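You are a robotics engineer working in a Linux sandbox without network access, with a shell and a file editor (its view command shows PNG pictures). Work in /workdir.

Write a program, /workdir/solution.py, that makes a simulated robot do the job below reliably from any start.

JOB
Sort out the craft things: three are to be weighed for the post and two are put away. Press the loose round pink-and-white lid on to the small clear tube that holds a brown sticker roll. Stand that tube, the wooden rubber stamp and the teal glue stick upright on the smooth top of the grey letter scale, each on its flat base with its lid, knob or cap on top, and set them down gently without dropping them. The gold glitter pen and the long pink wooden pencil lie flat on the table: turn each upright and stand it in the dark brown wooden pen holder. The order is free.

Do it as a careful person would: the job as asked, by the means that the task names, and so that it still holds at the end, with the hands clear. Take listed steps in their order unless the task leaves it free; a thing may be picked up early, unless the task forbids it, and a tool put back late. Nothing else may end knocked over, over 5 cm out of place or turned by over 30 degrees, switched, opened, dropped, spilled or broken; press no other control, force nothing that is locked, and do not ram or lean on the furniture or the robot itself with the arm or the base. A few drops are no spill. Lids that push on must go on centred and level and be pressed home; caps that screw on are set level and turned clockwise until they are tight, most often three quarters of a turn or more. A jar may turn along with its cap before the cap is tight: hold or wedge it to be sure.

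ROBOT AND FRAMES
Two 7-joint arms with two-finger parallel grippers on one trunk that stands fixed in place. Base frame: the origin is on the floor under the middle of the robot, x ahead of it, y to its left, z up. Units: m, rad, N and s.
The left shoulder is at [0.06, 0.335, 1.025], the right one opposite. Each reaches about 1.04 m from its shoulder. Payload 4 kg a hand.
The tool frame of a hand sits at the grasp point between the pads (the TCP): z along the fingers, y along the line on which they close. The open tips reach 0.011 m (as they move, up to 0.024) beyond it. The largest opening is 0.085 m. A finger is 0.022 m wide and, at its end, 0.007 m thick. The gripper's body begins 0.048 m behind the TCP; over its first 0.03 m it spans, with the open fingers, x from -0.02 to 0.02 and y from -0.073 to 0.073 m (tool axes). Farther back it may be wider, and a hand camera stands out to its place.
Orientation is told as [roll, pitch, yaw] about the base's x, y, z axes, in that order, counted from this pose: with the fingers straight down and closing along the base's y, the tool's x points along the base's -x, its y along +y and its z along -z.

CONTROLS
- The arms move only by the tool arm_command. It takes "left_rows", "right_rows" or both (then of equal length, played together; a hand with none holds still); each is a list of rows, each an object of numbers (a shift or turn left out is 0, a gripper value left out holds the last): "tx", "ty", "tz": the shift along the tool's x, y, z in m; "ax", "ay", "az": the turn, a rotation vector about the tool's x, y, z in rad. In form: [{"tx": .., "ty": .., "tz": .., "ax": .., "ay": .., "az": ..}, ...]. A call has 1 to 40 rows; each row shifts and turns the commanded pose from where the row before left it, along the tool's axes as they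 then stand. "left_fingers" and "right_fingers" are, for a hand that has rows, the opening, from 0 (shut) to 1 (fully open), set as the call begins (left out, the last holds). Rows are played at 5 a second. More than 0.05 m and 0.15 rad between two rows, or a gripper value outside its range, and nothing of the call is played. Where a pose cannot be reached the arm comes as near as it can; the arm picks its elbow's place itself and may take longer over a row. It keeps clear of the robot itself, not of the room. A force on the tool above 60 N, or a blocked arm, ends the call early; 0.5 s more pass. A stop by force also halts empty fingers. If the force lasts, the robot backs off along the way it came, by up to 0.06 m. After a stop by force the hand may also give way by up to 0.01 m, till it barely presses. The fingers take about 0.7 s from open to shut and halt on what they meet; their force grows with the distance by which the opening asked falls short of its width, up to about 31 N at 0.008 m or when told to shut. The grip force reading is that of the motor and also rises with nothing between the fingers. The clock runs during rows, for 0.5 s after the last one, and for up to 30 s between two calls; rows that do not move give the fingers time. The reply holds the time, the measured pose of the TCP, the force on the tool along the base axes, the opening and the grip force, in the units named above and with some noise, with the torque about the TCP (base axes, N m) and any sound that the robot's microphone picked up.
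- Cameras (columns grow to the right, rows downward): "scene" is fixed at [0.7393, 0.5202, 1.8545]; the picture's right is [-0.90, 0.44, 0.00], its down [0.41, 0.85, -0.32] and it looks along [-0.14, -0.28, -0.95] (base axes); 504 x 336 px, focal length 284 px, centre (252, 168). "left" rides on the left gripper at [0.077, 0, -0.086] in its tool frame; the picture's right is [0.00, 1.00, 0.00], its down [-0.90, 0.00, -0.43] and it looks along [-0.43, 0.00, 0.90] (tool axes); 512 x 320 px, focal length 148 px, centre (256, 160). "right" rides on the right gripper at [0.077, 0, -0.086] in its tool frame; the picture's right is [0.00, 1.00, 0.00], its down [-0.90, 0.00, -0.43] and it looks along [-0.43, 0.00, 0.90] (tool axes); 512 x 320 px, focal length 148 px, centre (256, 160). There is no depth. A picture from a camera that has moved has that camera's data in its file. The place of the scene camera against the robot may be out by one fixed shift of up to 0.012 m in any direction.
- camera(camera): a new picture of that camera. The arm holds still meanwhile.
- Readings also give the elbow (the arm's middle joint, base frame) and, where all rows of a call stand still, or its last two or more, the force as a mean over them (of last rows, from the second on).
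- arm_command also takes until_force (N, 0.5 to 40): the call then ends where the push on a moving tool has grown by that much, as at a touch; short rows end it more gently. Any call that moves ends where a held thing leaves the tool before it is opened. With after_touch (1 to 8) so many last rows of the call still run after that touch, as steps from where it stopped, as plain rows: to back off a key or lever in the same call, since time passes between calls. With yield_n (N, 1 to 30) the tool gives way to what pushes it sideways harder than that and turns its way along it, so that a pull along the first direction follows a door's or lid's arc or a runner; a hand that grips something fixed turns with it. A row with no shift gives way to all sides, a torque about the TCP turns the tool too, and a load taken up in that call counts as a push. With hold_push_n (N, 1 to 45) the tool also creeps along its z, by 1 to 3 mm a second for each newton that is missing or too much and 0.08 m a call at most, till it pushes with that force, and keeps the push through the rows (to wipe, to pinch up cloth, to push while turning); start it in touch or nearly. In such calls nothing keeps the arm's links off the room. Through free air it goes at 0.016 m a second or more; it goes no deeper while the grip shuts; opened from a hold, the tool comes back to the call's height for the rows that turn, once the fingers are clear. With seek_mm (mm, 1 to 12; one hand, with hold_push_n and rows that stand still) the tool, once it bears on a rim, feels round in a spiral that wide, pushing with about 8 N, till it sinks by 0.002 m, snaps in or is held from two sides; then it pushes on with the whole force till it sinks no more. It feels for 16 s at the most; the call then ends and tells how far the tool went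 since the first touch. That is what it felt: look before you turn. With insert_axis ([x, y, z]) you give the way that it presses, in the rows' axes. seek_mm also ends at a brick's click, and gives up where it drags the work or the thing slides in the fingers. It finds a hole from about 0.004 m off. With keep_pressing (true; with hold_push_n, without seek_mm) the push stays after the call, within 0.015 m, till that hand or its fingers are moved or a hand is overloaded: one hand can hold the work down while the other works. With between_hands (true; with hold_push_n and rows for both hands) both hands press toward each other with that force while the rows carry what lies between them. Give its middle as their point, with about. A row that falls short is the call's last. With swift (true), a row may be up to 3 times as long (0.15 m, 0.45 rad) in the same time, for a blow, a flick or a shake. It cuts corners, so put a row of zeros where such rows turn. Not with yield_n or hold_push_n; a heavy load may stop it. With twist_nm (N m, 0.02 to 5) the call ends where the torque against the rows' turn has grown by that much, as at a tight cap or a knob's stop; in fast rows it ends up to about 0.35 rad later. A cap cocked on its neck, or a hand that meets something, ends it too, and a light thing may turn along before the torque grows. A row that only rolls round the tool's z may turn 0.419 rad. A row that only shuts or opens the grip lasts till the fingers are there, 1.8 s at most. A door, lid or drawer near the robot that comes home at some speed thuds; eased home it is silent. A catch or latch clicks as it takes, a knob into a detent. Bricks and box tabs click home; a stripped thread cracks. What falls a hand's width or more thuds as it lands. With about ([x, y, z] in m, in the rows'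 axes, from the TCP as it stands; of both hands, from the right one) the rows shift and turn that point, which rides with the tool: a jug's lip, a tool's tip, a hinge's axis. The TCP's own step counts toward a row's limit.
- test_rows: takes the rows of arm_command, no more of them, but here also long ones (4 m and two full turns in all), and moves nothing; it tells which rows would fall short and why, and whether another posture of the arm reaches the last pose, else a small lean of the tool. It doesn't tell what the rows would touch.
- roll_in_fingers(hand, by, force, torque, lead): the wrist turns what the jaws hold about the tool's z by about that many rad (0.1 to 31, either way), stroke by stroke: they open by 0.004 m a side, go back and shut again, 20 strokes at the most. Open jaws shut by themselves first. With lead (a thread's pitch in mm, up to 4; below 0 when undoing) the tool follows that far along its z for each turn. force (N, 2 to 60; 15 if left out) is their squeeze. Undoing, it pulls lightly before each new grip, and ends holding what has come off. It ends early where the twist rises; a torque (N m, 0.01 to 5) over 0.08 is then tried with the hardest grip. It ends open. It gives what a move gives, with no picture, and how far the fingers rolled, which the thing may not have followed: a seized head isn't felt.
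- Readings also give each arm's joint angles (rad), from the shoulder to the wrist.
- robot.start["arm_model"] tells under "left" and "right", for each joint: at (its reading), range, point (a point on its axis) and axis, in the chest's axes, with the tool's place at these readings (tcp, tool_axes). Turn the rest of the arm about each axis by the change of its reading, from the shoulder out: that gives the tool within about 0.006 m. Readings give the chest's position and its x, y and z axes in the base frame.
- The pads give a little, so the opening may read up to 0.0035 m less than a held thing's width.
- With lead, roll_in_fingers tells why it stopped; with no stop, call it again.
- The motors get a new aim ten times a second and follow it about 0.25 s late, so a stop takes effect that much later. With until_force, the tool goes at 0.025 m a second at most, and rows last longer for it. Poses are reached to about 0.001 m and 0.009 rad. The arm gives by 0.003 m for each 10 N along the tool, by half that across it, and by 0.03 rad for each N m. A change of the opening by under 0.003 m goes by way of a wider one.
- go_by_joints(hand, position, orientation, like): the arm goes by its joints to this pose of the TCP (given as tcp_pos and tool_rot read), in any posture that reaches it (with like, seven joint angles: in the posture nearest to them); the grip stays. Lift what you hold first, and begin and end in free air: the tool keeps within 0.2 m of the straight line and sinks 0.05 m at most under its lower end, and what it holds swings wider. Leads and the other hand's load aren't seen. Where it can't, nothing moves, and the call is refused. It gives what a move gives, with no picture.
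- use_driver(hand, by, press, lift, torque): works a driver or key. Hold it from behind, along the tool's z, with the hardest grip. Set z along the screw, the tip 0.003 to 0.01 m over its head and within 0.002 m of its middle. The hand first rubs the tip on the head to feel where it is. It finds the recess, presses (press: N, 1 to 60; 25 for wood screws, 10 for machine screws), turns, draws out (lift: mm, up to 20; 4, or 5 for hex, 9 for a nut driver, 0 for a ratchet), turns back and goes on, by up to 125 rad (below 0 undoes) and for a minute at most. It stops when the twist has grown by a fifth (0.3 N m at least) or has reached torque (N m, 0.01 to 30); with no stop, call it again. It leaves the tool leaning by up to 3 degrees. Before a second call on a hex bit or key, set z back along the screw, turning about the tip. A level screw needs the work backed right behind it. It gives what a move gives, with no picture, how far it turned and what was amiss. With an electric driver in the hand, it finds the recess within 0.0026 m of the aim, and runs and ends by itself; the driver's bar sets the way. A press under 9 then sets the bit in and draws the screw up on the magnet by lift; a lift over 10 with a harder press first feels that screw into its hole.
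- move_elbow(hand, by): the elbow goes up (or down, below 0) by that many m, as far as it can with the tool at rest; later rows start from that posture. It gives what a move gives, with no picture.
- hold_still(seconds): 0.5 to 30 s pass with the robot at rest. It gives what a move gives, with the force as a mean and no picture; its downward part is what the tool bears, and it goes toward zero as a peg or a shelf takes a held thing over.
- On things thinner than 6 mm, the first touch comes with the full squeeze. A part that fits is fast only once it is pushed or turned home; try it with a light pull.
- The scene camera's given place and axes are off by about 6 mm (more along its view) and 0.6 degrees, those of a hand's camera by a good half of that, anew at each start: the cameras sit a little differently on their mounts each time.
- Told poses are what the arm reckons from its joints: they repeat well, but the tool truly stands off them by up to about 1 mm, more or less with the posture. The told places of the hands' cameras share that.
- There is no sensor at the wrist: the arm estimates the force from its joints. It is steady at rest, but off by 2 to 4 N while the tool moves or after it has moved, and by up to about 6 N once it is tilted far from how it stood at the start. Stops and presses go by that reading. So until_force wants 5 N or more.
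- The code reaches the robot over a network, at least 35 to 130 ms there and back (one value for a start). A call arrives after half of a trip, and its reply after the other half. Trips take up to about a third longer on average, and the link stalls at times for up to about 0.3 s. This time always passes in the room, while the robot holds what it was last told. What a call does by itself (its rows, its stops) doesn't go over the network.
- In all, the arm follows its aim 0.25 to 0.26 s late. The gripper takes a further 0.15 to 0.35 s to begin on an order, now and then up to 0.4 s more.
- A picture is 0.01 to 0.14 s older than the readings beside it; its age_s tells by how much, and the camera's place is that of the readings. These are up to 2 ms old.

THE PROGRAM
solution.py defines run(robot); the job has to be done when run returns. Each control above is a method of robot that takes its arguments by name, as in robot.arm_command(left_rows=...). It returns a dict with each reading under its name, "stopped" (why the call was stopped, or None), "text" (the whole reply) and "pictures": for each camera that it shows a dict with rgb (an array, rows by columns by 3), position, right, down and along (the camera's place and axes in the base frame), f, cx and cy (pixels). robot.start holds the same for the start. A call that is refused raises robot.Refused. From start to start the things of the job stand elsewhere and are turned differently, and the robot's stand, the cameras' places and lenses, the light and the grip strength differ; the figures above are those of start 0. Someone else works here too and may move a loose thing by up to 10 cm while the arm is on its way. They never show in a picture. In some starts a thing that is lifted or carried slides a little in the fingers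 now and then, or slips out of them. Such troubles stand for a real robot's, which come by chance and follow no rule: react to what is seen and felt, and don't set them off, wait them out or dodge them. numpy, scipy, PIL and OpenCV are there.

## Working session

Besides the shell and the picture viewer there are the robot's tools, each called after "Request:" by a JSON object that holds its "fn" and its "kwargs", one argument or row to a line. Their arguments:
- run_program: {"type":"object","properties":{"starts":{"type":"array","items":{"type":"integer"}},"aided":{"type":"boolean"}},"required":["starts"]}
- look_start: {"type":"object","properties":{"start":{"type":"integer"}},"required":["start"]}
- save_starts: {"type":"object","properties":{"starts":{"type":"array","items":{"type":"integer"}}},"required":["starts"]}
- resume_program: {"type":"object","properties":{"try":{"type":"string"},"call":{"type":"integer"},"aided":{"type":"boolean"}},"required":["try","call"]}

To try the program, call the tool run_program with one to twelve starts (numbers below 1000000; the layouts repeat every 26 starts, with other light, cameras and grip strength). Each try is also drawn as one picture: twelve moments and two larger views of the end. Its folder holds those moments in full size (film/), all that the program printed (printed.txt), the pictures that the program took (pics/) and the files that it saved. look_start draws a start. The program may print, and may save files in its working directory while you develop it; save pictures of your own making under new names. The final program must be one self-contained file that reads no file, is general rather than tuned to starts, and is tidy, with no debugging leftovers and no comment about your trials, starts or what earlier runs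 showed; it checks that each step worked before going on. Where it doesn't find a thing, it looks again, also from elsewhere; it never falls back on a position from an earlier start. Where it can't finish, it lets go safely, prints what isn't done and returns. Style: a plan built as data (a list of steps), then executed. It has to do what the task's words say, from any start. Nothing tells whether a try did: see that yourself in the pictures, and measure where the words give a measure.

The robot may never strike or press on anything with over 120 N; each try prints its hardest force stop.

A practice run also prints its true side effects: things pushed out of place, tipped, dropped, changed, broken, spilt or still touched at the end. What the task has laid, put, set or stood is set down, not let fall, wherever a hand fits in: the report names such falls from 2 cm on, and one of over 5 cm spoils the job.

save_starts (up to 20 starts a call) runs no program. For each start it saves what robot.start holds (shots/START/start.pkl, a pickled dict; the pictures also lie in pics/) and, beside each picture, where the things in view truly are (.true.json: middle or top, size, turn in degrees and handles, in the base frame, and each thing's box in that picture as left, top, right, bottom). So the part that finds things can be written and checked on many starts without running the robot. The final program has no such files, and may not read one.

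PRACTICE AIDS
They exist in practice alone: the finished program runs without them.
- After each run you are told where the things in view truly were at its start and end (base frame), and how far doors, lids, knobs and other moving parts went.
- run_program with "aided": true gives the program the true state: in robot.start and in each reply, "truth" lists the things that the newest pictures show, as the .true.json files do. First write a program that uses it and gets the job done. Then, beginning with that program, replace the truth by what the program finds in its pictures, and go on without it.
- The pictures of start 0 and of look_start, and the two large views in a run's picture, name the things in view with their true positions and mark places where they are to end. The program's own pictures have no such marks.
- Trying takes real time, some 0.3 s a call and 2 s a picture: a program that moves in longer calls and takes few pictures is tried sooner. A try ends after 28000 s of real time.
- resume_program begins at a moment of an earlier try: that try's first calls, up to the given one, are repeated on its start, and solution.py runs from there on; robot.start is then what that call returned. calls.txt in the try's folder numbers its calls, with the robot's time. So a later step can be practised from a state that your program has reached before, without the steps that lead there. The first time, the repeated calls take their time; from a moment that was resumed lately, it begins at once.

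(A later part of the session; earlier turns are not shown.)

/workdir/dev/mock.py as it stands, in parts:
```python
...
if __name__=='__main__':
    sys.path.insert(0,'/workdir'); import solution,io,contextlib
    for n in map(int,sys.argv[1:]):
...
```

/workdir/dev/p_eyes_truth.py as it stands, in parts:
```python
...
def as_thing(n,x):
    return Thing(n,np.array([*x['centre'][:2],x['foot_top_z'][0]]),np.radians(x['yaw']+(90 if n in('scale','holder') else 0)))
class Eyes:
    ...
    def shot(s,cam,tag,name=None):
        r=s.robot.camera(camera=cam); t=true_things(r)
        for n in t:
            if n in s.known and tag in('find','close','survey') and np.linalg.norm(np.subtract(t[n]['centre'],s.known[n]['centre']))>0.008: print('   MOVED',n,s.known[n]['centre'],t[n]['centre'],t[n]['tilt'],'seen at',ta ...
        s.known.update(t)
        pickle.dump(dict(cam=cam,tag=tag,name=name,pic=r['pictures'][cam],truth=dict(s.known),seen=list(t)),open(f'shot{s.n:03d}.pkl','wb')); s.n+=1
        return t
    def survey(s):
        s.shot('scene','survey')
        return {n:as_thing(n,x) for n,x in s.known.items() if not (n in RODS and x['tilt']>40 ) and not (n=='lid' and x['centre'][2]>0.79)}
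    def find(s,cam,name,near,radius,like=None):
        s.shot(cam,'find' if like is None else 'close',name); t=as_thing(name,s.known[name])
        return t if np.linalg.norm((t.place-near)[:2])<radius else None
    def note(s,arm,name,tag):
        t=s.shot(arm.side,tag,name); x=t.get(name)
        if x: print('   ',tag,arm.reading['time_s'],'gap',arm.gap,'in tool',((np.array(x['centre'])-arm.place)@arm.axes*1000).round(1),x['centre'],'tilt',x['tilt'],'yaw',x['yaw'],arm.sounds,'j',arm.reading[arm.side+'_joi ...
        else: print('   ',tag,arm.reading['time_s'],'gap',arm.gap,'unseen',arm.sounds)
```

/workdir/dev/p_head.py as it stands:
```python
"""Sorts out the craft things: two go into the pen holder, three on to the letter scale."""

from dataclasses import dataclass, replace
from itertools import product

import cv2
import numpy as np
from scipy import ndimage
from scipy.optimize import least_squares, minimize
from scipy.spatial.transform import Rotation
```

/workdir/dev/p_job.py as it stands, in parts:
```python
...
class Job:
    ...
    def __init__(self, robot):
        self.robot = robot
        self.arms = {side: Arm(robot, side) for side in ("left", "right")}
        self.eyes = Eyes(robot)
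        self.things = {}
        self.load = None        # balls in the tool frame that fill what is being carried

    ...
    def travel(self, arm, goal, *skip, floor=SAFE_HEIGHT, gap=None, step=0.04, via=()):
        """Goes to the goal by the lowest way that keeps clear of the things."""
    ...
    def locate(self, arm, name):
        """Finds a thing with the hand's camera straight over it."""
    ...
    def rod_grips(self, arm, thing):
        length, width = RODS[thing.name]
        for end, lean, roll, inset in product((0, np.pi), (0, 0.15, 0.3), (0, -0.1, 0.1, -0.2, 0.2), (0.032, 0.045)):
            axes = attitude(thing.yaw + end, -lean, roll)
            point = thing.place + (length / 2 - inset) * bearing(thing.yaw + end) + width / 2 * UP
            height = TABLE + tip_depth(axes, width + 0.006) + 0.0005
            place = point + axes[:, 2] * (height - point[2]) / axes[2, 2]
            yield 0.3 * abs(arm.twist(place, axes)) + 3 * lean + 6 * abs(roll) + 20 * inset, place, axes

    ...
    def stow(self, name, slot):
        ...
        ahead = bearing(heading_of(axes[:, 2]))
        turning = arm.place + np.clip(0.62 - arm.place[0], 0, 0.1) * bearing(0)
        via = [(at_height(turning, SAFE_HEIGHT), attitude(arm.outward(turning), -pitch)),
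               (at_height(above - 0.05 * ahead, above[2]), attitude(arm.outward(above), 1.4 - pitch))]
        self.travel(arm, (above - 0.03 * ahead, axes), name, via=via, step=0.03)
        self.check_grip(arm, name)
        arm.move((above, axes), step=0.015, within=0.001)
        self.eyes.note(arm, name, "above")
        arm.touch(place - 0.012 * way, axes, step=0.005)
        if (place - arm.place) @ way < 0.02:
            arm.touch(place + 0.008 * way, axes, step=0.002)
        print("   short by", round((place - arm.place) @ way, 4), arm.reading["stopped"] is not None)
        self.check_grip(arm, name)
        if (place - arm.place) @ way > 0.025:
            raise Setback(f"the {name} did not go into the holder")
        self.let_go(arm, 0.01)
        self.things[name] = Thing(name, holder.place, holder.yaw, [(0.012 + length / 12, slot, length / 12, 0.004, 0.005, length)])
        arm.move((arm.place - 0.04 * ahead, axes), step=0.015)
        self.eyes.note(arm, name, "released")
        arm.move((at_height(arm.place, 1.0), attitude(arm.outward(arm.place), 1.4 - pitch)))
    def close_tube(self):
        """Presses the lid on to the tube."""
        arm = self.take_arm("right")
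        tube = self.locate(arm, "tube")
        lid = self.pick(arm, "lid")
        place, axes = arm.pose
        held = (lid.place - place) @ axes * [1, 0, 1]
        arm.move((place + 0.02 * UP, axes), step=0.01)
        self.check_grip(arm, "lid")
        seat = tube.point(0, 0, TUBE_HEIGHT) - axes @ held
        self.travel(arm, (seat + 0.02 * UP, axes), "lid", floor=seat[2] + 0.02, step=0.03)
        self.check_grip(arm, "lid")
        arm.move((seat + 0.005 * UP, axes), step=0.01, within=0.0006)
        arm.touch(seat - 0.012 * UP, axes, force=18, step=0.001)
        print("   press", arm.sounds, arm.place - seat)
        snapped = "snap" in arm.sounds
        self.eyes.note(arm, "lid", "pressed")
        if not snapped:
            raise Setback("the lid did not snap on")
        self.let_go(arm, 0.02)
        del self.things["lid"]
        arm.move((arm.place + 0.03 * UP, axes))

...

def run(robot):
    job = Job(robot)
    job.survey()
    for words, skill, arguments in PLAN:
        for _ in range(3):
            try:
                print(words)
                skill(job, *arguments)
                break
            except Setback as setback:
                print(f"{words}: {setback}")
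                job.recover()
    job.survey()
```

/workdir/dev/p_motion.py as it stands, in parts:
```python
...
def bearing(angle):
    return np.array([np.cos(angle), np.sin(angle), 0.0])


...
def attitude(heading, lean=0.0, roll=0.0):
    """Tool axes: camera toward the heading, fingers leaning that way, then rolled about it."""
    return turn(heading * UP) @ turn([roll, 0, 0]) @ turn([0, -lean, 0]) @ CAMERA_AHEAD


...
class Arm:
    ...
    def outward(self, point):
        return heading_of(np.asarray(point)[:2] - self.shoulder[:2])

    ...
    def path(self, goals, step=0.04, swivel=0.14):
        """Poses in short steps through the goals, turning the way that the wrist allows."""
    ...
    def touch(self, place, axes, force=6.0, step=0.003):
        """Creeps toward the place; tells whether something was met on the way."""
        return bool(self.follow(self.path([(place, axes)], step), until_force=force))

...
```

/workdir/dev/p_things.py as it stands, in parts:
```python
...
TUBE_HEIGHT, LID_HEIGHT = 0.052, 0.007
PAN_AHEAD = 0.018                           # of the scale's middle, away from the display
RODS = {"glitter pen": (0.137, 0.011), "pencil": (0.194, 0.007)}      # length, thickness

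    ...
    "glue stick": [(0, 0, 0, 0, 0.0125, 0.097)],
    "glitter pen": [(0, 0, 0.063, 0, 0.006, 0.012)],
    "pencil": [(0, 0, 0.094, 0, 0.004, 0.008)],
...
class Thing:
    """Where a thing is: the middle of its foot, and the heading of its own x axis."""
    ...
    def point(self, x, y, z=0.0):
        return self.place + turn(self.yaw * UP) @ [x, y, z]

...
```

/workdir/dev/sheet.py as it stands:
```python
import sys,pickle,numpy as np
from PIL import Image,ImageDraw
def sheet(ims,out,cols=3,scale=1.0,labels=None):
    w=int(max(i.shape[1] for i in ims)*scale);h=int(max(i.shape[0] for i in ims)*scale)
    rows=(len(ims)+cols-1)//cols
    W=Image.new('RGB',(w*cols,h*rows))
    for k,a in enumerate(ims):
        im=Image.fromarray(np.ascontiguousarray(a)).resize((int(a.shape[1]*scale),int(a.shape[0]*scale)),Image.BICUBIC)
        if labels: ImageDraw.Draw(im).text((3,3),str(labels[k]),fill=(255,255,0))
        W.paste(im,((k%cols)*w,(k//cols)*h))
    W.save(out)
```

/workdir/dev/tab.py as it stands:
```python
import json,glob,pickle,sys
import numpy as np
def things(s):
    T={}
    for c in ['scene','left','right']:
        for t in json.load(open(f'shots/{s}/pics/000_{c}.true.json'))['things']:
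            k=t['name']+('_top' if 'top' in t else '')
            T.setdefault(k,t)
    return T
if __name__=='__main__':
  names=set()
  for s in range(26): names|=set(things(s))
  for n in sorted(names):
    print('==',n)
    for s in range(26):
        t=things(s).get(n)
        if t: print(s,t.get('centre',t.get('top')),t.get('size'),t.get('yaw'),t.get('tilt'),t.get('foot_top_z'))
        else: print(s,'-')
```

View /workdir/dev/v.png

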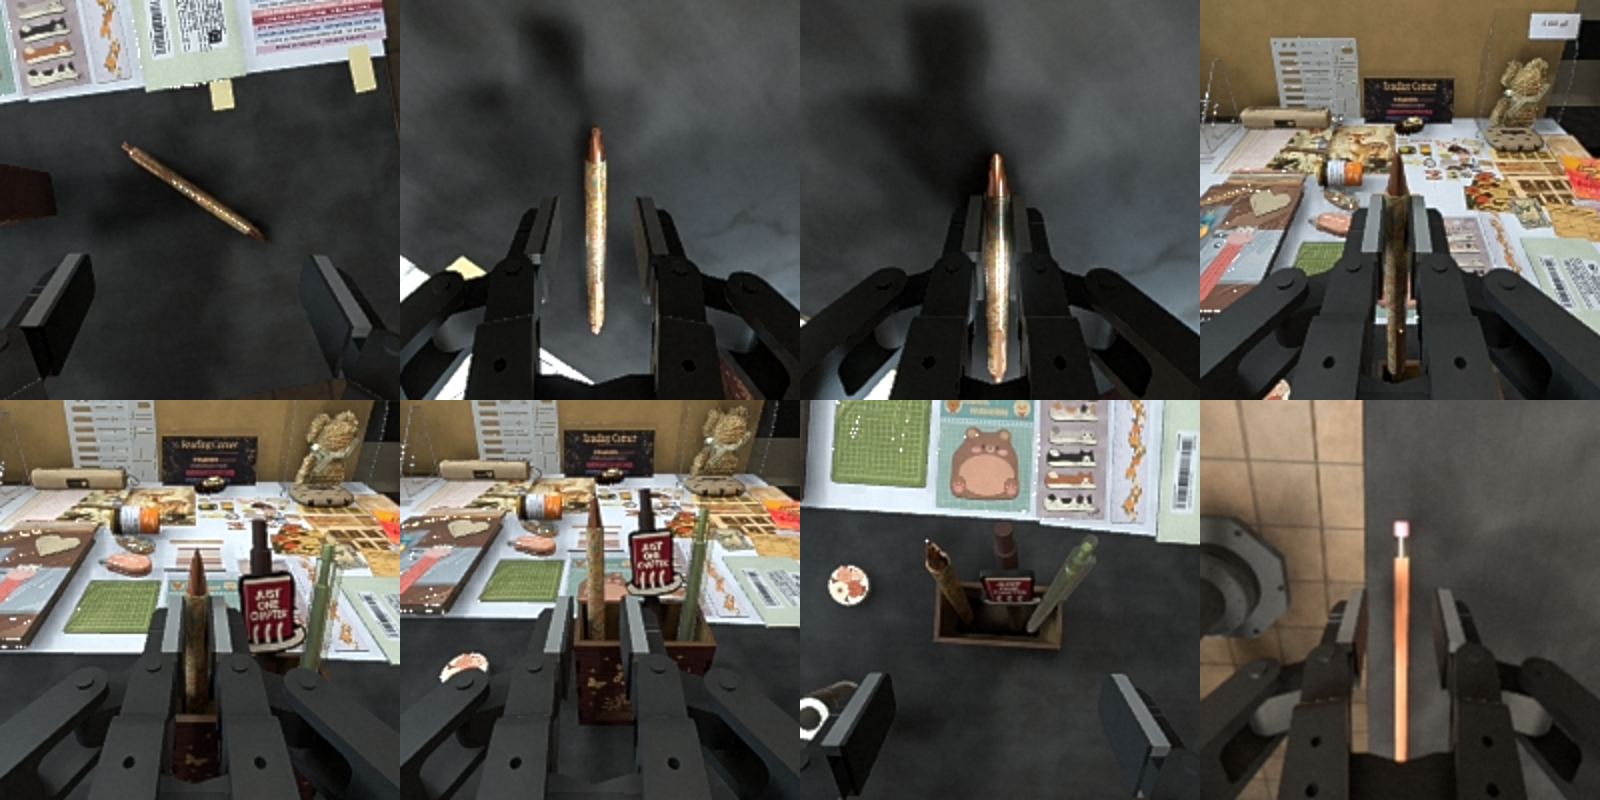

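View /workdir/runs/007_start1/film.png

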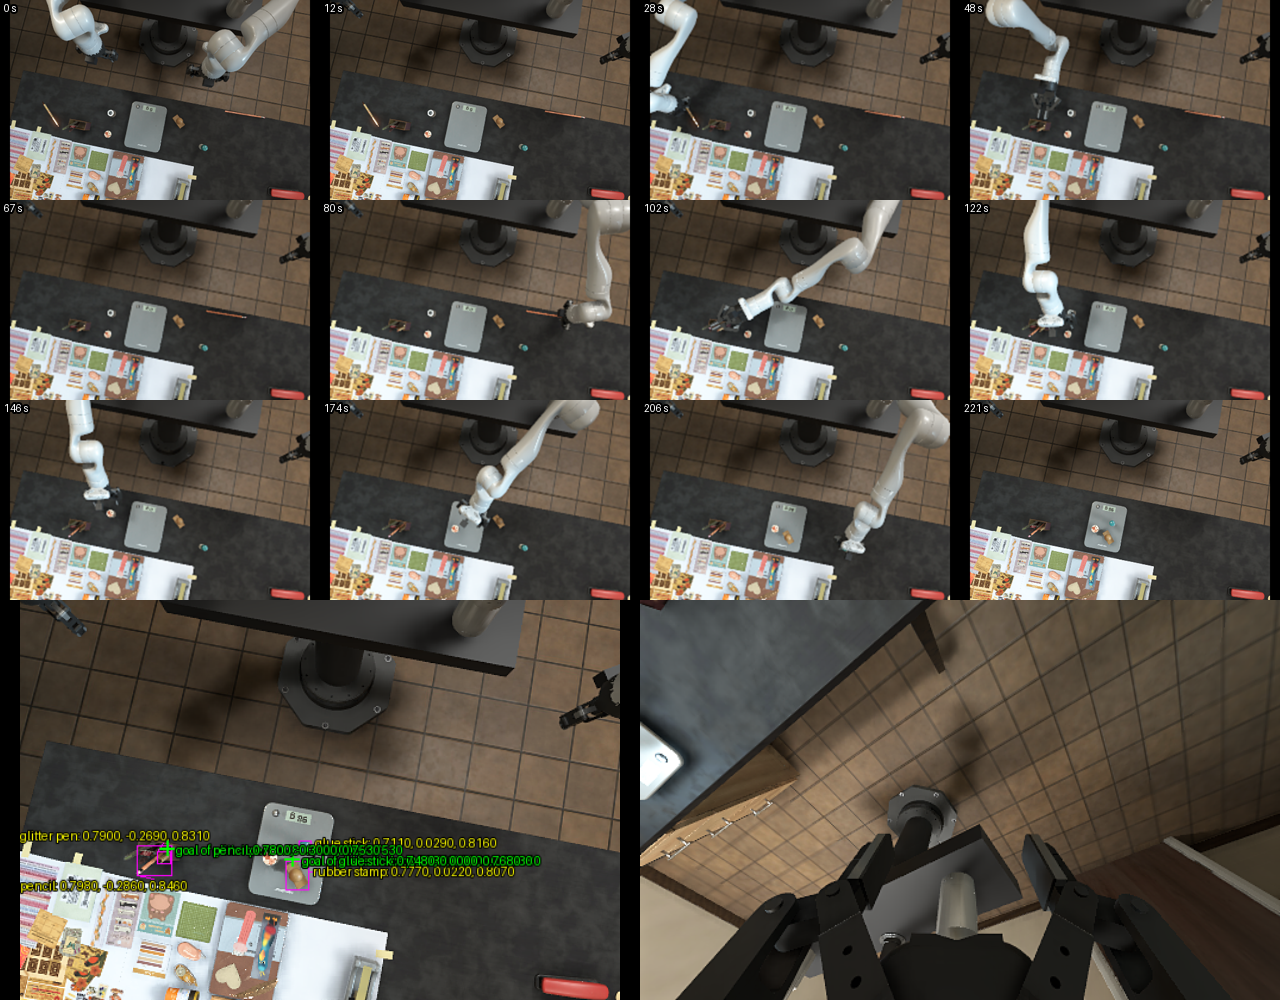

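```bash
cd /workdir; python3 - <<'E'
s=open('dev/p_job.py').read()
s=s.replace('''        for end, lean, roll, inset in product((0, np.pi), (0, 0.15, 0.3), (0, -0.1, 0.1, -0.2, 0.2), (0.032, 0.045)):''',
'''        ends = (np.pi,) if thing.name == "glitter pen" else (0, np.pi)      # the pen's button stays on top
        insets = (0.04, 0.05) if thing.name == "glitter pen" else (0.035, 0.05)
        for end, lean, roll, inset in product(ends, np.linspace(-0.3, 0.3, 7), np.linspace(-0.3, 0.3, 7), insets):''')
s=s.replace("+ 3 * lean + 6 * abs(roll) + 20 * inset","+ max(3 * lean, -8 * lean) + 6 * abs(roll) + 20 * inset")
s=s.replace('''        arm.touch(place - 0.012 * way, axes, step=0.005)
        if (place - arm.place) @ way < 0.02:
            arm.touch(place + 0.008 * way, axes, step=0.002)
        print("   short by", round((place - arm.place) @ way, 4), arm.reading["stopped"] is not None)''','''        arm.touch(place - 0.003 * way, axes, step=0.004)
        print("   short by", round((place - arm.place) @ way, 4), arm.reading["stopped"] is not None, arm.force)''')
s=s.replace('''        tube = self.locate(arm, "tube")
''','''        tube = self.locate(arm, "tube")
        axes = attitude(arm.outward(tube.place), 0.1)
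        self.travel(arm, (tube.point(0, 0, TUBE_HEIGHT + 0.04), axes), gap=0.056)
        self.eyes.find(arm.side, "tube", tube.place, 0.02, tube)
''')
open('dev/p_job.py','w').write(s)
s=open('dev/p_things.py').read()
s=s.replace('(0.137, 0.011)','(0.147, 0.011)').replace('[(0, 0, 0.063, 0, 0.006, 0.012)]','[(0, 0, 0.068, 0, 0.006, 0.012)]')
open('dev/p_things.py','w').write(s)
s=open('dev/p_eyes_truth.py').read()
s=s.replace("    return Thing(n,np.array([*x['centre'][:2],x['foot_top_z'][0]]),","    return Thing(n,np.array([*x['centre'][:2],x['foot_top_z'][0]])-(0.005*bearing(np.radians(x['yaw'])) if n=='glitter pen' else 0),")
s=s.replace("(n in RODS and x['tilt']>40 )","(n in RODS and x['centre'][2]>0.8 )")
s=s.replace("        if x: print('   ',tag,arm.reading['time_s'],'gap',arm.gap,'in tool',((np.array(x['centre'])-arm.place)@arm.axes*1000).round(1),x['centre'],'tilt',x['tilt'],'yaw',x['yaw'],arm.sounds,'j',arm.reading[arm.side+'_joint angles'][3:])",
"""        if x:
            v=((np.array(x['centre'])-arm.place)@arm.axes*1000).round(1)
            if tag=='gripped': s.v=v
            odd='ODD' if tag!='released' and np.linalg.norm(v-s.v)>2.8 else ''
            open('notes.txt','a').write(' '.join(map(str,(odd,name,tag,arm.reading['time_s'],'gap',arm.gap,'in tool',v,x['centre'],'tilt',x['tilt'],'yaw',x['yaw'],arm.sounds,'j',arm.reading[arm.side+'_joint angles'][3:])))+'\\n')""")
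s=s.replace("pic=r['pictures'][cam],","pic=r['pictures'][cam],reading={k:v for k,v in s.arms[cam].reading.items() if k not in('pictures','text','truth')} if cam!='scene' else None,")
open('dev/p_eyes_truth.py','w').write(s)
s=open('dev/p_job.py').read()
s=s.replace("        self.things = {}\n","        self.eyes.arms = self.arms\n        self.things = {}\n")
s=s.replace('''def run(robot):
''','''def run(robot):
    import sys
    sys.stdout = open("out.txt", "w", buffering=1)
''')
open('dev/p_job.py','w').write(s)
E
cat dev/p_head.py dev/p_motion.py dev/p_things.py dev/p_eyes_truth.py dev/p_job.py > solution.py; sed 's/^    sys.stdout = .*//' solution.py > /tmp/solution.py; sed -i "s|sys.path.insert(0,'/workdir'); import|sys.path.insert(0,'/tmp'); import|" dev/mock.py; python3 dev/mock.py $(seq 0 25) 2>&1 | grep -v '\[\]$' | cut -c1-250 | tail
```

```text
(no output)
```

Request:
{"fn": "run_program", "kwargs": {
  "starts": [0,2,4,5,12,16],
  "aided": true
}}

```text
start 0: the program crashed; ended at 96 s after 57 calls; force stops 0; side effects: none; picture: runs/008_start0/film.png
truly, at the start (base frame, m): sticker tube middle [0.65, -0.12, 0.776], turned -90.0 degrees; rubber stamp middle [0.581, 0.364, 0.789], turned -35.0 degrees; letter scale pan top [0.698, 0.05, 0.768], turned -90.0 degrees; glue stick middle [0.762, 0.319, 0.798], turned 81.0 degrees; glitter pen middle [0.598, -0.395, 0.756], turned -165.0 degrees; pen holder top [0.73, -0.25, 0.753], turned -90.0 degrees; pencil middle [0.73, 0.587, 0.754], turned -83.0 degrees; letter scale tare button middle [0.594, -0.005, 0.769], slid to -0.0 (shut 0.0, open 0.002); letter scale middle [0.68, 0.05, 0.759], turned -90.0 degrees; sticker roll middle [0.65, -0.12, 0.776], turned -90.0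 degrees; book charm pen middle [0.738, -0.259, 0.828], turned -160.0 degrees; gel pen middle [0.74, -0.283, 0.824], turned 170.0 degrees; pen holder middle [0.73, -0.25, 0.789], turned -90.0 degrees
truly, at the end (base frame, m): sticker tube middle [0.65, -0.12, 0.776], turned -90.0 degrees; rubber stamp middle [0.581, 0.364, 0.789], turned -35.0 degrees; letter scale pan top [0.698, 0.05, 0.768], turned -90.0 degrees; glue stick middle [0.762, 0.319, 0.798], turned 81.0 degrees; glitter pen middle [0.737, -0.22, 0.821], turned -169.0 degrees; pen holder top [0.73, -0.25, 0.753], turned -90.0 degrees; pencil middle [0.748, -0.237, 0.847], turned 0.0 degrees; sticker roll middle [0.65, -0.12, 0.776], turned -90.0 degrees; sticker tube lid middle [0.75, -0.12, 0.753], turned -90.0 degrees; letter scale tare button middle [0.594, -0.005, 0.769], slid to -0.0 (shut 0.0, open 0.002); pen holder middle [0.73, -0.25, 0.789], turned -90.0 degrees; book charm pen middle [0.738, -0.259, 0.828], turned -158.0 degrees; gel pen middle [0.74, -0.283, 0.824], turned 170.0 degrees; letter scale middle [0.68, 0.05, 0.759], turned -90.0 degrees; wrapped craft mat middle [0.881, -0.139, 0.751], turned -91.0 degrees; bear sticky note pack middle [0.876, -0.23, 0.752], turned -90.0 degrees
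truly, parts that move: letter scale tare button slides from 0 (shut) to 2 (open) mm: -0 at the start, -0 to -0 on the way, -0 at the end; pen button slides from 0 (shut) to 4 (open) mm: -0 at the start, -0 to -0 on the way, -0 at the end; stapler arm turns from 0 (shut) to 9 (open) degrees: -0 at the start, -0 to -0 on the way, -0 at the end; top pedestal drawer slides from 0 (shut) to 455 (open) mm: 0 at the start, 0 to 0 on the way, 0 at the end
Traceback (most recent call last):
  File "solution.py", line 584, in run
    skill(job, *arguments)
    ~~~~~^^^^^^^^^^^^^^^^^
  File "solution.py", line 512, in close_tube
    lid = self.pick(arm, "lid")
  File "solution.py", line 428, in pick
    thing = self.locate(arm, name)
  File "solution.py", line 388, in locate
    expected = self.things[name].place
               ~~~~~~~~~~~^^^^^^
KeyError: 'lid'

start 2: the program ran to its end; ended at 187 s after 139 calls; force stops 0; side effects: none; picture: runs/008_start2/film.png
truly, at the start (base frame, m): sticker tube middle [0.65, -0.07, 0.776], turned -90.0 degrees; rubber stamp middle [0.785, 0.323, 0.789], turned 118.0 degrees; letter scale pan top [0.698, 0.1, 0.768], turned -90.0 degrees; glue stick middle [0.736, 0.428, 0.798], turned 82.0 degrees; glitter pen middle [0.602, -0.209, 0.756], turned -136.0 degrees; pen holder top [0.73, -0.2, 0.753], turned -90.0 degrees; pencil middle [0.629, 0.479, 0.754], turned -1.0 degrees; book charm pen middle [0.738, -0.209, 0.828], turned -160.0 degrees; sticker roll middle [0.65, -0.07, 0.776], turned -90.0 degrees; gel pen middle [0.74, -0.233, 0.824], turned 170.0 degrees; pen holder middle [0.73, -0.2, 0.789], turned -90.0 degrees; letter scale tare button middle [0.594, 0.045, 0.769], slid to -0.0 (shut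 0.0, open 0.002); sticker tube lid middle [0.75, -0.07, 0.753], turned -90.0 degrees; letter scale middle [0.68, 0.1, 0.759], turned -90.0 degrees; bear sticky note pack middle [0.876, -0.18, 0.752], turned -90.0 degrees
truly, at the end (base frame, m): sticker tube middle [0.699, 0.057, 0.794], turned -83.0 degrees; rubber stamp middle [0.725, 0.122, 0.807], turned 101.0 degrees; letter scale pan top [0.698, 0.1, 0.768], turned -90.0 degrees; glue stick middle [0.66, 0.13, 0.816], turned 55.0 degrees; glitter pen middle [0.738, -0.17, 0.821], turned -167.0 degrees; pen holder top [0.73, -0.2, 0.753], turned -90.0 degrees; pencil middle [0.748, -0.186, 0.846], turned 4.0 degrees
truly, parts that move: letter scale tare button slides from 0 (shut) to 2 (open) mm: -0 at the start, -0 to -0 on the way, -0 at the end; pen button slides from 0 (shut) to 4 (open) mm: -0 at the start, -0 to -0 on the way, -0 at the end; stapler arm turns from 0 (shut) to 9 (open) degrees: -0 at the start, -0 to -0 on the way, -0 at the end

start 4: the program ran to its end; ended at 219 s after 150 calls; force stops 0; side effects: none; picture: runs/008_start4/film.png
truly, at the start (base frame, m): sticker tube middle [0.65, -0.17, 0.776], turned -90.0 degrees; rubber stamp middle [0.732, 0.269, 0.789], turned -3.0 degrees; letter scale pan top [0.698, 0.0, 0.768], turned -90.0 degrees; glue stick middle [0.692, 0.213, 0.798], turned -28.0 degrees; glitter pen middle [0.663, -0.459, 0.756], turned -52.0 degrees; pen holder top [0.73, -0.3, 0.753], turned -90.0 degrees; pencil middle [0.771, 0.41, 0.754], turned 104.0 degrees; sticker roll middle [0.65, -0.17, 0.776], turned -90.0 degrees; book charm pen middle [0.738, -0.309, 0.828], turned -160.0 degrees; gel pen middle [0.74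, -0.333, 0.824], turned 170.0 degrees; pen holder middle [0.73, -0.3, 0.789], turned -90.0 degrees; letter scale tare button middle [0.594, -0.055, 0.769], slid to -0.0 (shut 0.0, open 0.002); sticker tube lid middle [0.75, -0.17, 0.753], turned -90.0 degrees; letter scale middle [0.68, 0.0, 0.759], turned -90.0 degrees; bear sticky note pack middle [0.876, -0.28, 0.752], turned -90.0 degrees; wrapped craft mat middle [0.881, -0.189, 0.751], turned -91.0 degrees
truly, at the end (base frame, m): sticker tube middle [0.698, -0.043, 0.794], turned -81.0 degrees; rubber stamp middle [0.725, 0.022, 0.807], turned -57.0 degrees; letter scale pan top [0.698, 0.0, 0.768], turned -90.0 degrees; glue stick middle [0.661, 0.03, 0.816], turned -44.0 degrees; glitter pen middle [0.738, -0.275, 0.821], turned 180.0 degrees; pen holder top [0.73, -0.3, 0.753], turned -90.0 degrees; pencil middle [0.748, -0.287, 0.846], turned 0.0 degrees
truly, parts that move: letter scale tare button slides from 0 (shut) to 2 (open) mm: -0 at the start, -0 to -0 on the way, -0 at the end; pen button slides from 0 (shut) to 4 (open) mm: -0 at the start, -0 to -0 on the way, -0 at the end; stapler arm turns from 0 (shut) to 9 (open) degrees: -0 at the start, -0 to -0 on the way, -0 at the end

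start 5: the program ran to its end; ended at 188 s after 137 calls; force stops 0; side effects: none; picture: runs/008_start5/film.png
truly, at the start (base frame, m): sticker tube middle [0.6, -0.17, 0.776], turned -90.0 degrees; rubber stamp middle [0.525, 0.264, 0.789], turned 44.0 degrees; letter scale pan top [0.648, 0.0, 0.768], turned -90.0 degrees; glue stick middle [0.611, 0.232, 0.798], turned -67.0 degrees; glitter pen middle [0.521, -0.424, 0.756], turned -124.0 degrees; pen holder top [0.68, -0.3, 0.753], turned -90.0 degrees; pencil middle [0.623, 0.455, 0.754], turned 173.0 degrees; sticker roll middle [0.6, -0.17, 0.776], turned -90.0 degrees; letter scale tare button middle [0.544, -0.055, 0.769], slid to -0.0 (shut 0.0, open 0.002); book charm pen middle [0.688, -0.309, 0.828], turned -160.0 degrees; gel pen middle [0.69, -0.333, 0.824], turned 170.0 degrees; pen holder middle [0.68, -0.3, 0.789], turned -90.0 degrees; sticker tube lid middle [0.7, -0.17, 0.753], turned -90.0 degrees; letter scale middle [0.63, 0.0, 0.759], turned -90.0 degrees; wrapped craft mat middle [0.831, -0.189, 0.751], turned -91.0 degrees; bear sticky note pack middle [0.826, -0.28, 0.752], turned -90.0 degrees
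truly, at the end (base frame, m): sticker tube middle [0.648, -0.042, 0.794], turned -80.0 degrees; rubber stamp middle [0.677, 0.021, 0.807], turned 26.0 degrees; letter scale pan top [0.648, 0.0, 0.768], turned -90.0 degrees; glue stick middle [0.611, 0.03, 0.816], turned -85.0 degrees; glitter pen middle [0.688, -0.273, 0.821], turned 180.0 degrees; pen holder top [0.68, -0.3, 0.753], turned -90.0 degrees; pencil middle [0.698, -0.287, 0.847], turned -178.0 degrees; gel pen middle [0.69, -0.333, 0.824], turned 169.0 degrees; book charm pen middle [0.688, -0.308, 0.828], turned -157.0 degrees
truly, parts that move: letter scale tare button slides from 0 (shut) to 2 (open) mm: -0 at the start, -0 to -0 on the way, -0 at the end; pen button slides from 0 (shut) to 4 (open) mm: -0 at the start, -0 to -0 on the way, -0 at the end; stapler arm turns from 0 (shut) to 9 (open) degrees: -0 at the start, -0 to -0 on the way, -0 at the end

start 12: the program ran to its end; ended at 193 s after 138 calls; force stops 0; side effects: none; picture: runs/008_start12/film.png
truly, at the start (base frame, m): sticker tube middle [0.65, -0.07, 0.776], turned -90.0 degrees; rubber stamp middle [0.759, 0.248, 0.789], turned 56.0 degrees; letter scale pan top [0.698, 0.1, 0.768], turned -90.0 degrees; glue stick middle [0.543, 0.38, 0.798], turned 19.0 degrees; glitter pen middle [0.781, -0.391, 0.756], turned 90.0 degrees; pen holder top [0.73, -0.2, 0.753], turned -90.0 degrees; pencil middle [0.663, 0.509, 0.754], turned -56.0 degrees; letter scale tare button middle [0.594, 0.045, 0.769], slid to -0.0 (shut 0.0, open 0.002); letter scale middle [0.68, 0.1, 0.759], turned -90.0 degrees; sticker roll middle [0.65, -0.07, 0.776], turned -90.0 degrees; book charm pen middle [0.738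, -0.21, 0.828], turned -160.0 degrees; gel pen middle [0.74, -0.233, 0.824], turned 170.0 degrees; pen holder middle [0.73, -0.2, 0.789], turned -90.0 degrees; sticker tube lid middle [0.75, -0.07, 0.753], turned -90.0 degrees
truly, at the end (base frame, m): sticker tube middle [0.699, 0.058, 0.794], turned -83.0 degrees; rubber stamp middle [0.727, 0.121, 0.807], turned 46.0 degrees; letter scale pan top [0.698, 0.1, 0.768], turned -90.0 degrees; glue stick middle [0.66, 0.13, 0.816], turned -6.0 degrees; glitter pen middle [0.738, -0.172, 0.821], turned -174.0 degrees; pen holder top [0.73, -0.2, 0.753], turned -90.0 degrees; pencil middle [0.748, -0.186, 0.846], turned 5.0 degrees
truly, parts that move: letter scale tare button slides from 0 (shut) to 2 (open) mm: -0 at the start, -0 to -0 on the way, -0 at the end; pen button slides from 0 (shut) to 4 (open) mm: -0 at the start, -0 to -0 on the way, -0 at the end; stapler arm turns from 0 (shut) to 9 (open) degrees: -0 at the start, -0 to -0 on the way, -0 at the end

start 16: the program crashed; ended at 11 s after 3 calls; force stops 0; side effects: none; picture: runs/008_start16/film.png
truly, at the start (base frame, m): sticker tube middle [0.65, -0.07, 0.776], turned -90.0 degrees; rubber stamp middle [0.793, 0.41, 0.789], turned -57.0 degrees; letter scale pan top [0.698, 0.1, 0.768], turned -90.0 degrees; glue stick middle [0.625, 0.506, 0.798], turned 6.0 degrees; glitter pen middle [0.561, -0.376, 0.756], turned -62.0 degrees; pen holder top [0.73, -0.2, 0.753], turned -90.0 degrees; pencil middle [0.792, 0.584, 0.754], turned -72.0 degrees; letter scale tare button middle [0.594, 0.045, 0.769], slid to -0.0 (shut 0.0, open 0.002); letter scale middle [0.68, 0.1, 0.759], turned -90.0 degrees
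truly, at the end (base frame, m): sticker tube middle [0.65, -0.07, 0.776], turned -90.0 degrees; rubber stamp middle [0.793, 0.41, 0.789], turned -57.0 degrees; letter scale pan top [0.698, 0.1, 0.768], turned -90.0 degrees; glue stick middle [0.625, 0.506, 0.798], turned 6.0 degrees; glitter pen middle [0.561, -0.376, 0.756], turned -62.0 degrees; pen holder top [0.73, -0.2, 0.753], turned -90.0 degrees; pencil middle [0.792, 0.584, 0.754], turned -72.0 degrees
truly, parts that move: letter scale tare button slides from 0 (shut) to 2 (open) mm: -0 at the start, -0 to -0 on the way, -0 at the end
Traceback (most recent call last):
  File "solution.py", line 584, in run
    skill(job, *arguments)
    ~~~~~^^^^^^^^^^^^^^^^^
  File "solution.py", line 462, in stow
    holder = self.locate(self.take_arm("right"), "holder")
  File "solution.py", line 388, in locate
    expected = self.things[name].place
               ~~~~~~~~~~~^^^^^^
KeyError: 'holder'
```

```bash
cd /workdir; for d in $(ls -d runs/* | tail -6); do echo == $d; grep -v '^stand[^:]*$\|touched True\|^press the[^:]*$' $d/out.txt | cut -c1-170; grep ODD $d/notes.txt | cut -c1-150; done
```

```text
== runs/008_start0
   short by 0.0039 False [ 1.5 -0.4 -2.2]
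   short by 0.0034 False [ 1.1 -3.1 -0.2]
== runs/008_start12
   short by 0.0016 False [ 3.7  5.5 -2.4]
   short by 0.0039 False [-0.1  3.2  2.8]
   press heard: snap [ 0.0024306  0.0008506 -0.0002   ]
== runs/008_start16
== runs/008_start2
   short by 0.0014 False [ 1.4 -2.2 -1.3]
   short by 0.0037 False [1.5 1.8 1.6]
   press heard: snap [ 0.00179117  0.00108233 -0.00060211]
== runs/008_start4
   MOVED glitter pen [0.663, -0.459, 0.756] [0.622, -0.501, 0.756] 0 seen at close glitter pen
stand the glitter pen in the holder: the glitter pen is no longer under the hand
   MOVED glitter pen [0.622, -0.501, 0.756] [0.599, -0.525, 0.756] 0 seen at survey None
   short by 0.0043 False [-0.6  0.9  0.7]
   short by 0.0029 False [-1.6  0.1  1.7]
   press heard: snap [ 0.00182491  0.00104581 -0.0005    ]
== runs/008_start5
   short by 0.0045 False [ 2.2 -0.7  1.9]
   short by 0.0031 False [0.4 1.9 2.6]
   press heard: snap [ 0.00181374  0.00044628 -0.00020039]grep: runs/008_start16/notes.txt: No such file or directory
```

```bash
cd /workdir; cat > dev/data.py <<'E'
import pickle,glob,sys,numpy as np,cv2
sys.path.insert(0,'/workdir/dev')
from tab import things
from sheet import sheet
NAMES={'sticker tube':'tube','sticker tube lid':'lid','rubber stamp':'stamp','glue stick':'glue stick','glitter pen':'glitter pen','pencil':'pencil','letter scale':'scale','pen holder':'holder'}
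def start(n):
    d=pickle.load(open(f'/workdir/shots/{n}/start.pkl','rb')); T={NAMES[k]:v for k,v in things(n).items() if k in NAMES}
    sc=np.array(T['scale']['centre'])
    T.setdefault('lid',dict(centre=[sc[0]+.07,sc[1]-.17,.753],yaw=-90,tilt=0,foot_top_z=[.75,.757]))
    T.setdefault('holder',dict(centre=[sc[0]+.05,sc[1]-.3,.789],yaw=-90,tilt=0,foot_top_z=[.75,.829]))
    return d,T
def shots(pat='*'):
    for f in sorted(glob.glob(f'/workdir/runs/{pat}/shot*.pkl')):
        s=pickle.load(open(f,'rb')); s['file']=f[14:-4]; yield s
def rect(p,c,z,half,pitch):
    g=np.arange(half,-half,-pitch); X,Y=np.meshgrid(c[0]+g,c[1]+g,indexing='ij')
    P=np.stack([X,Y,X*0+z],-1)-p['position']; d=P@p['along']
    return cv2.remap(p['rgb'],(p['cx']+p['f']*(P@p['right'])/d-.5).astype('f4'),(p['cy']+p['f']*(P@p['down'])/d-.5).astype('f4'),cv2.INTER_CUBIC)
E
python3 -c "
import sys;sys.path.insert(0,'dev')
from data import *
ims=[]
for g in (range(13),range(13,26)):
 for n,z,h in [('lid',.757,.05),('tube',.79,.05),('stamp',.79,.06),('glue stick',.81,.05),('holder',.81,.07),('glitter pen',.756,.1),('pencil',.754,.12)]:
  for s in g:
    d,T=start(s); ims.append(rect(d['pictures']['scene'],T[n]['centre'],z,h,h/50)[:100,:100])
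sheet(ims,'dev/v.png',13,1.1)
"
```

```text
(no output)
```

View /workdir/dev/v.png

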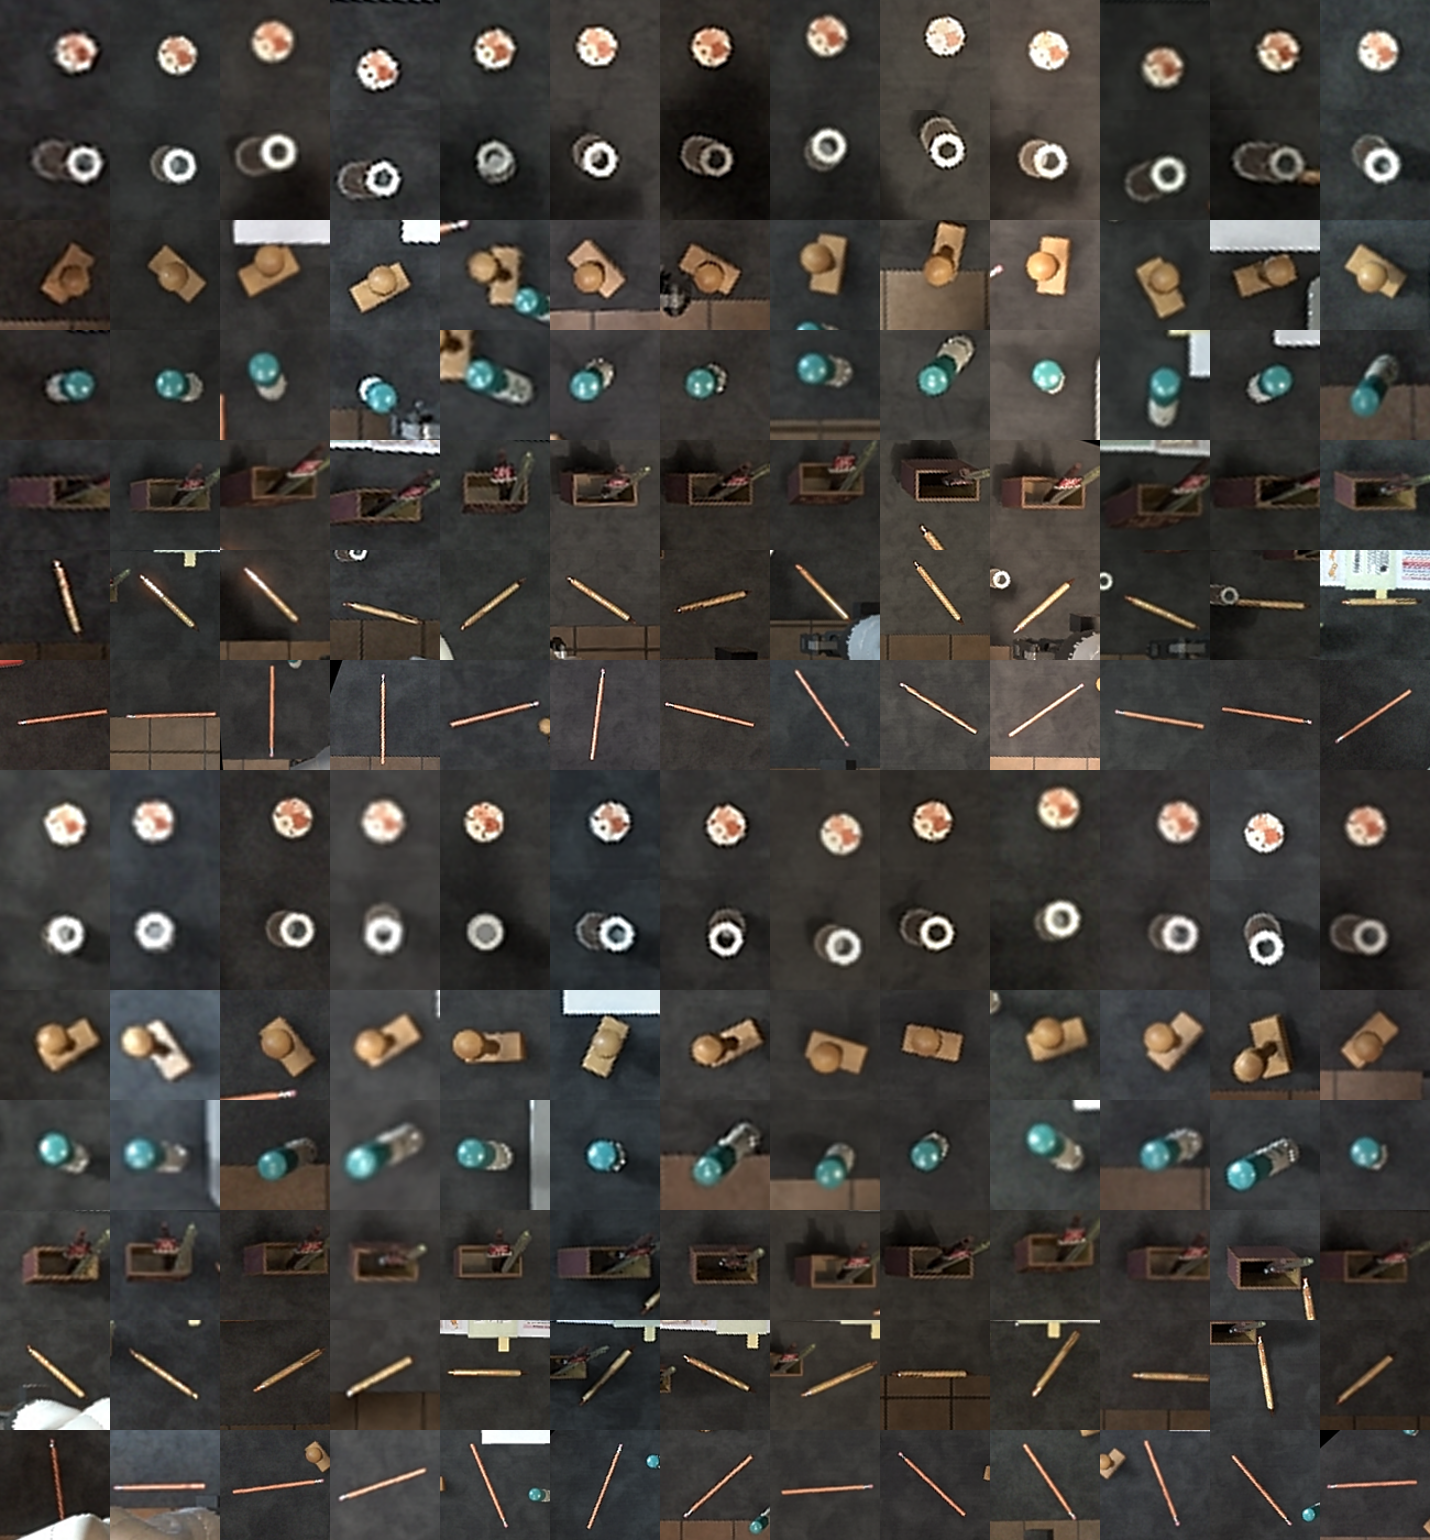

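```bash
cd /workdir; python3 -c "
import sys;sys.path.insert(0,'dev')
from data import *
ims=[]
for s in range(0,24,2):
    d,T=start(s); a=d['pictures']['right']['rgb']; ims.append((255*(np.hstack([a[175:245,150:215],a[175:245,297:362]])/255.)**0.6).astype('u1'))
S=[s for s in shots('008_start[245]') if s['tag'] in('close',) and s['name'] in('lid','tube','pencil')][:8]
for s in S:
    a=s['pic']['rgb']; g=s['reading'][s['cam']+'_finger_gap']; o=int((0.085-g)*700); ims.append((255*(np.hstack([a[165:235,150+o:215+o],a[165:235,297-o:362-o]])/255.)**0.6).astype('u1'))
sheet(ims,'dev/v.png',4,3)
"
```

```text
(no output)
```

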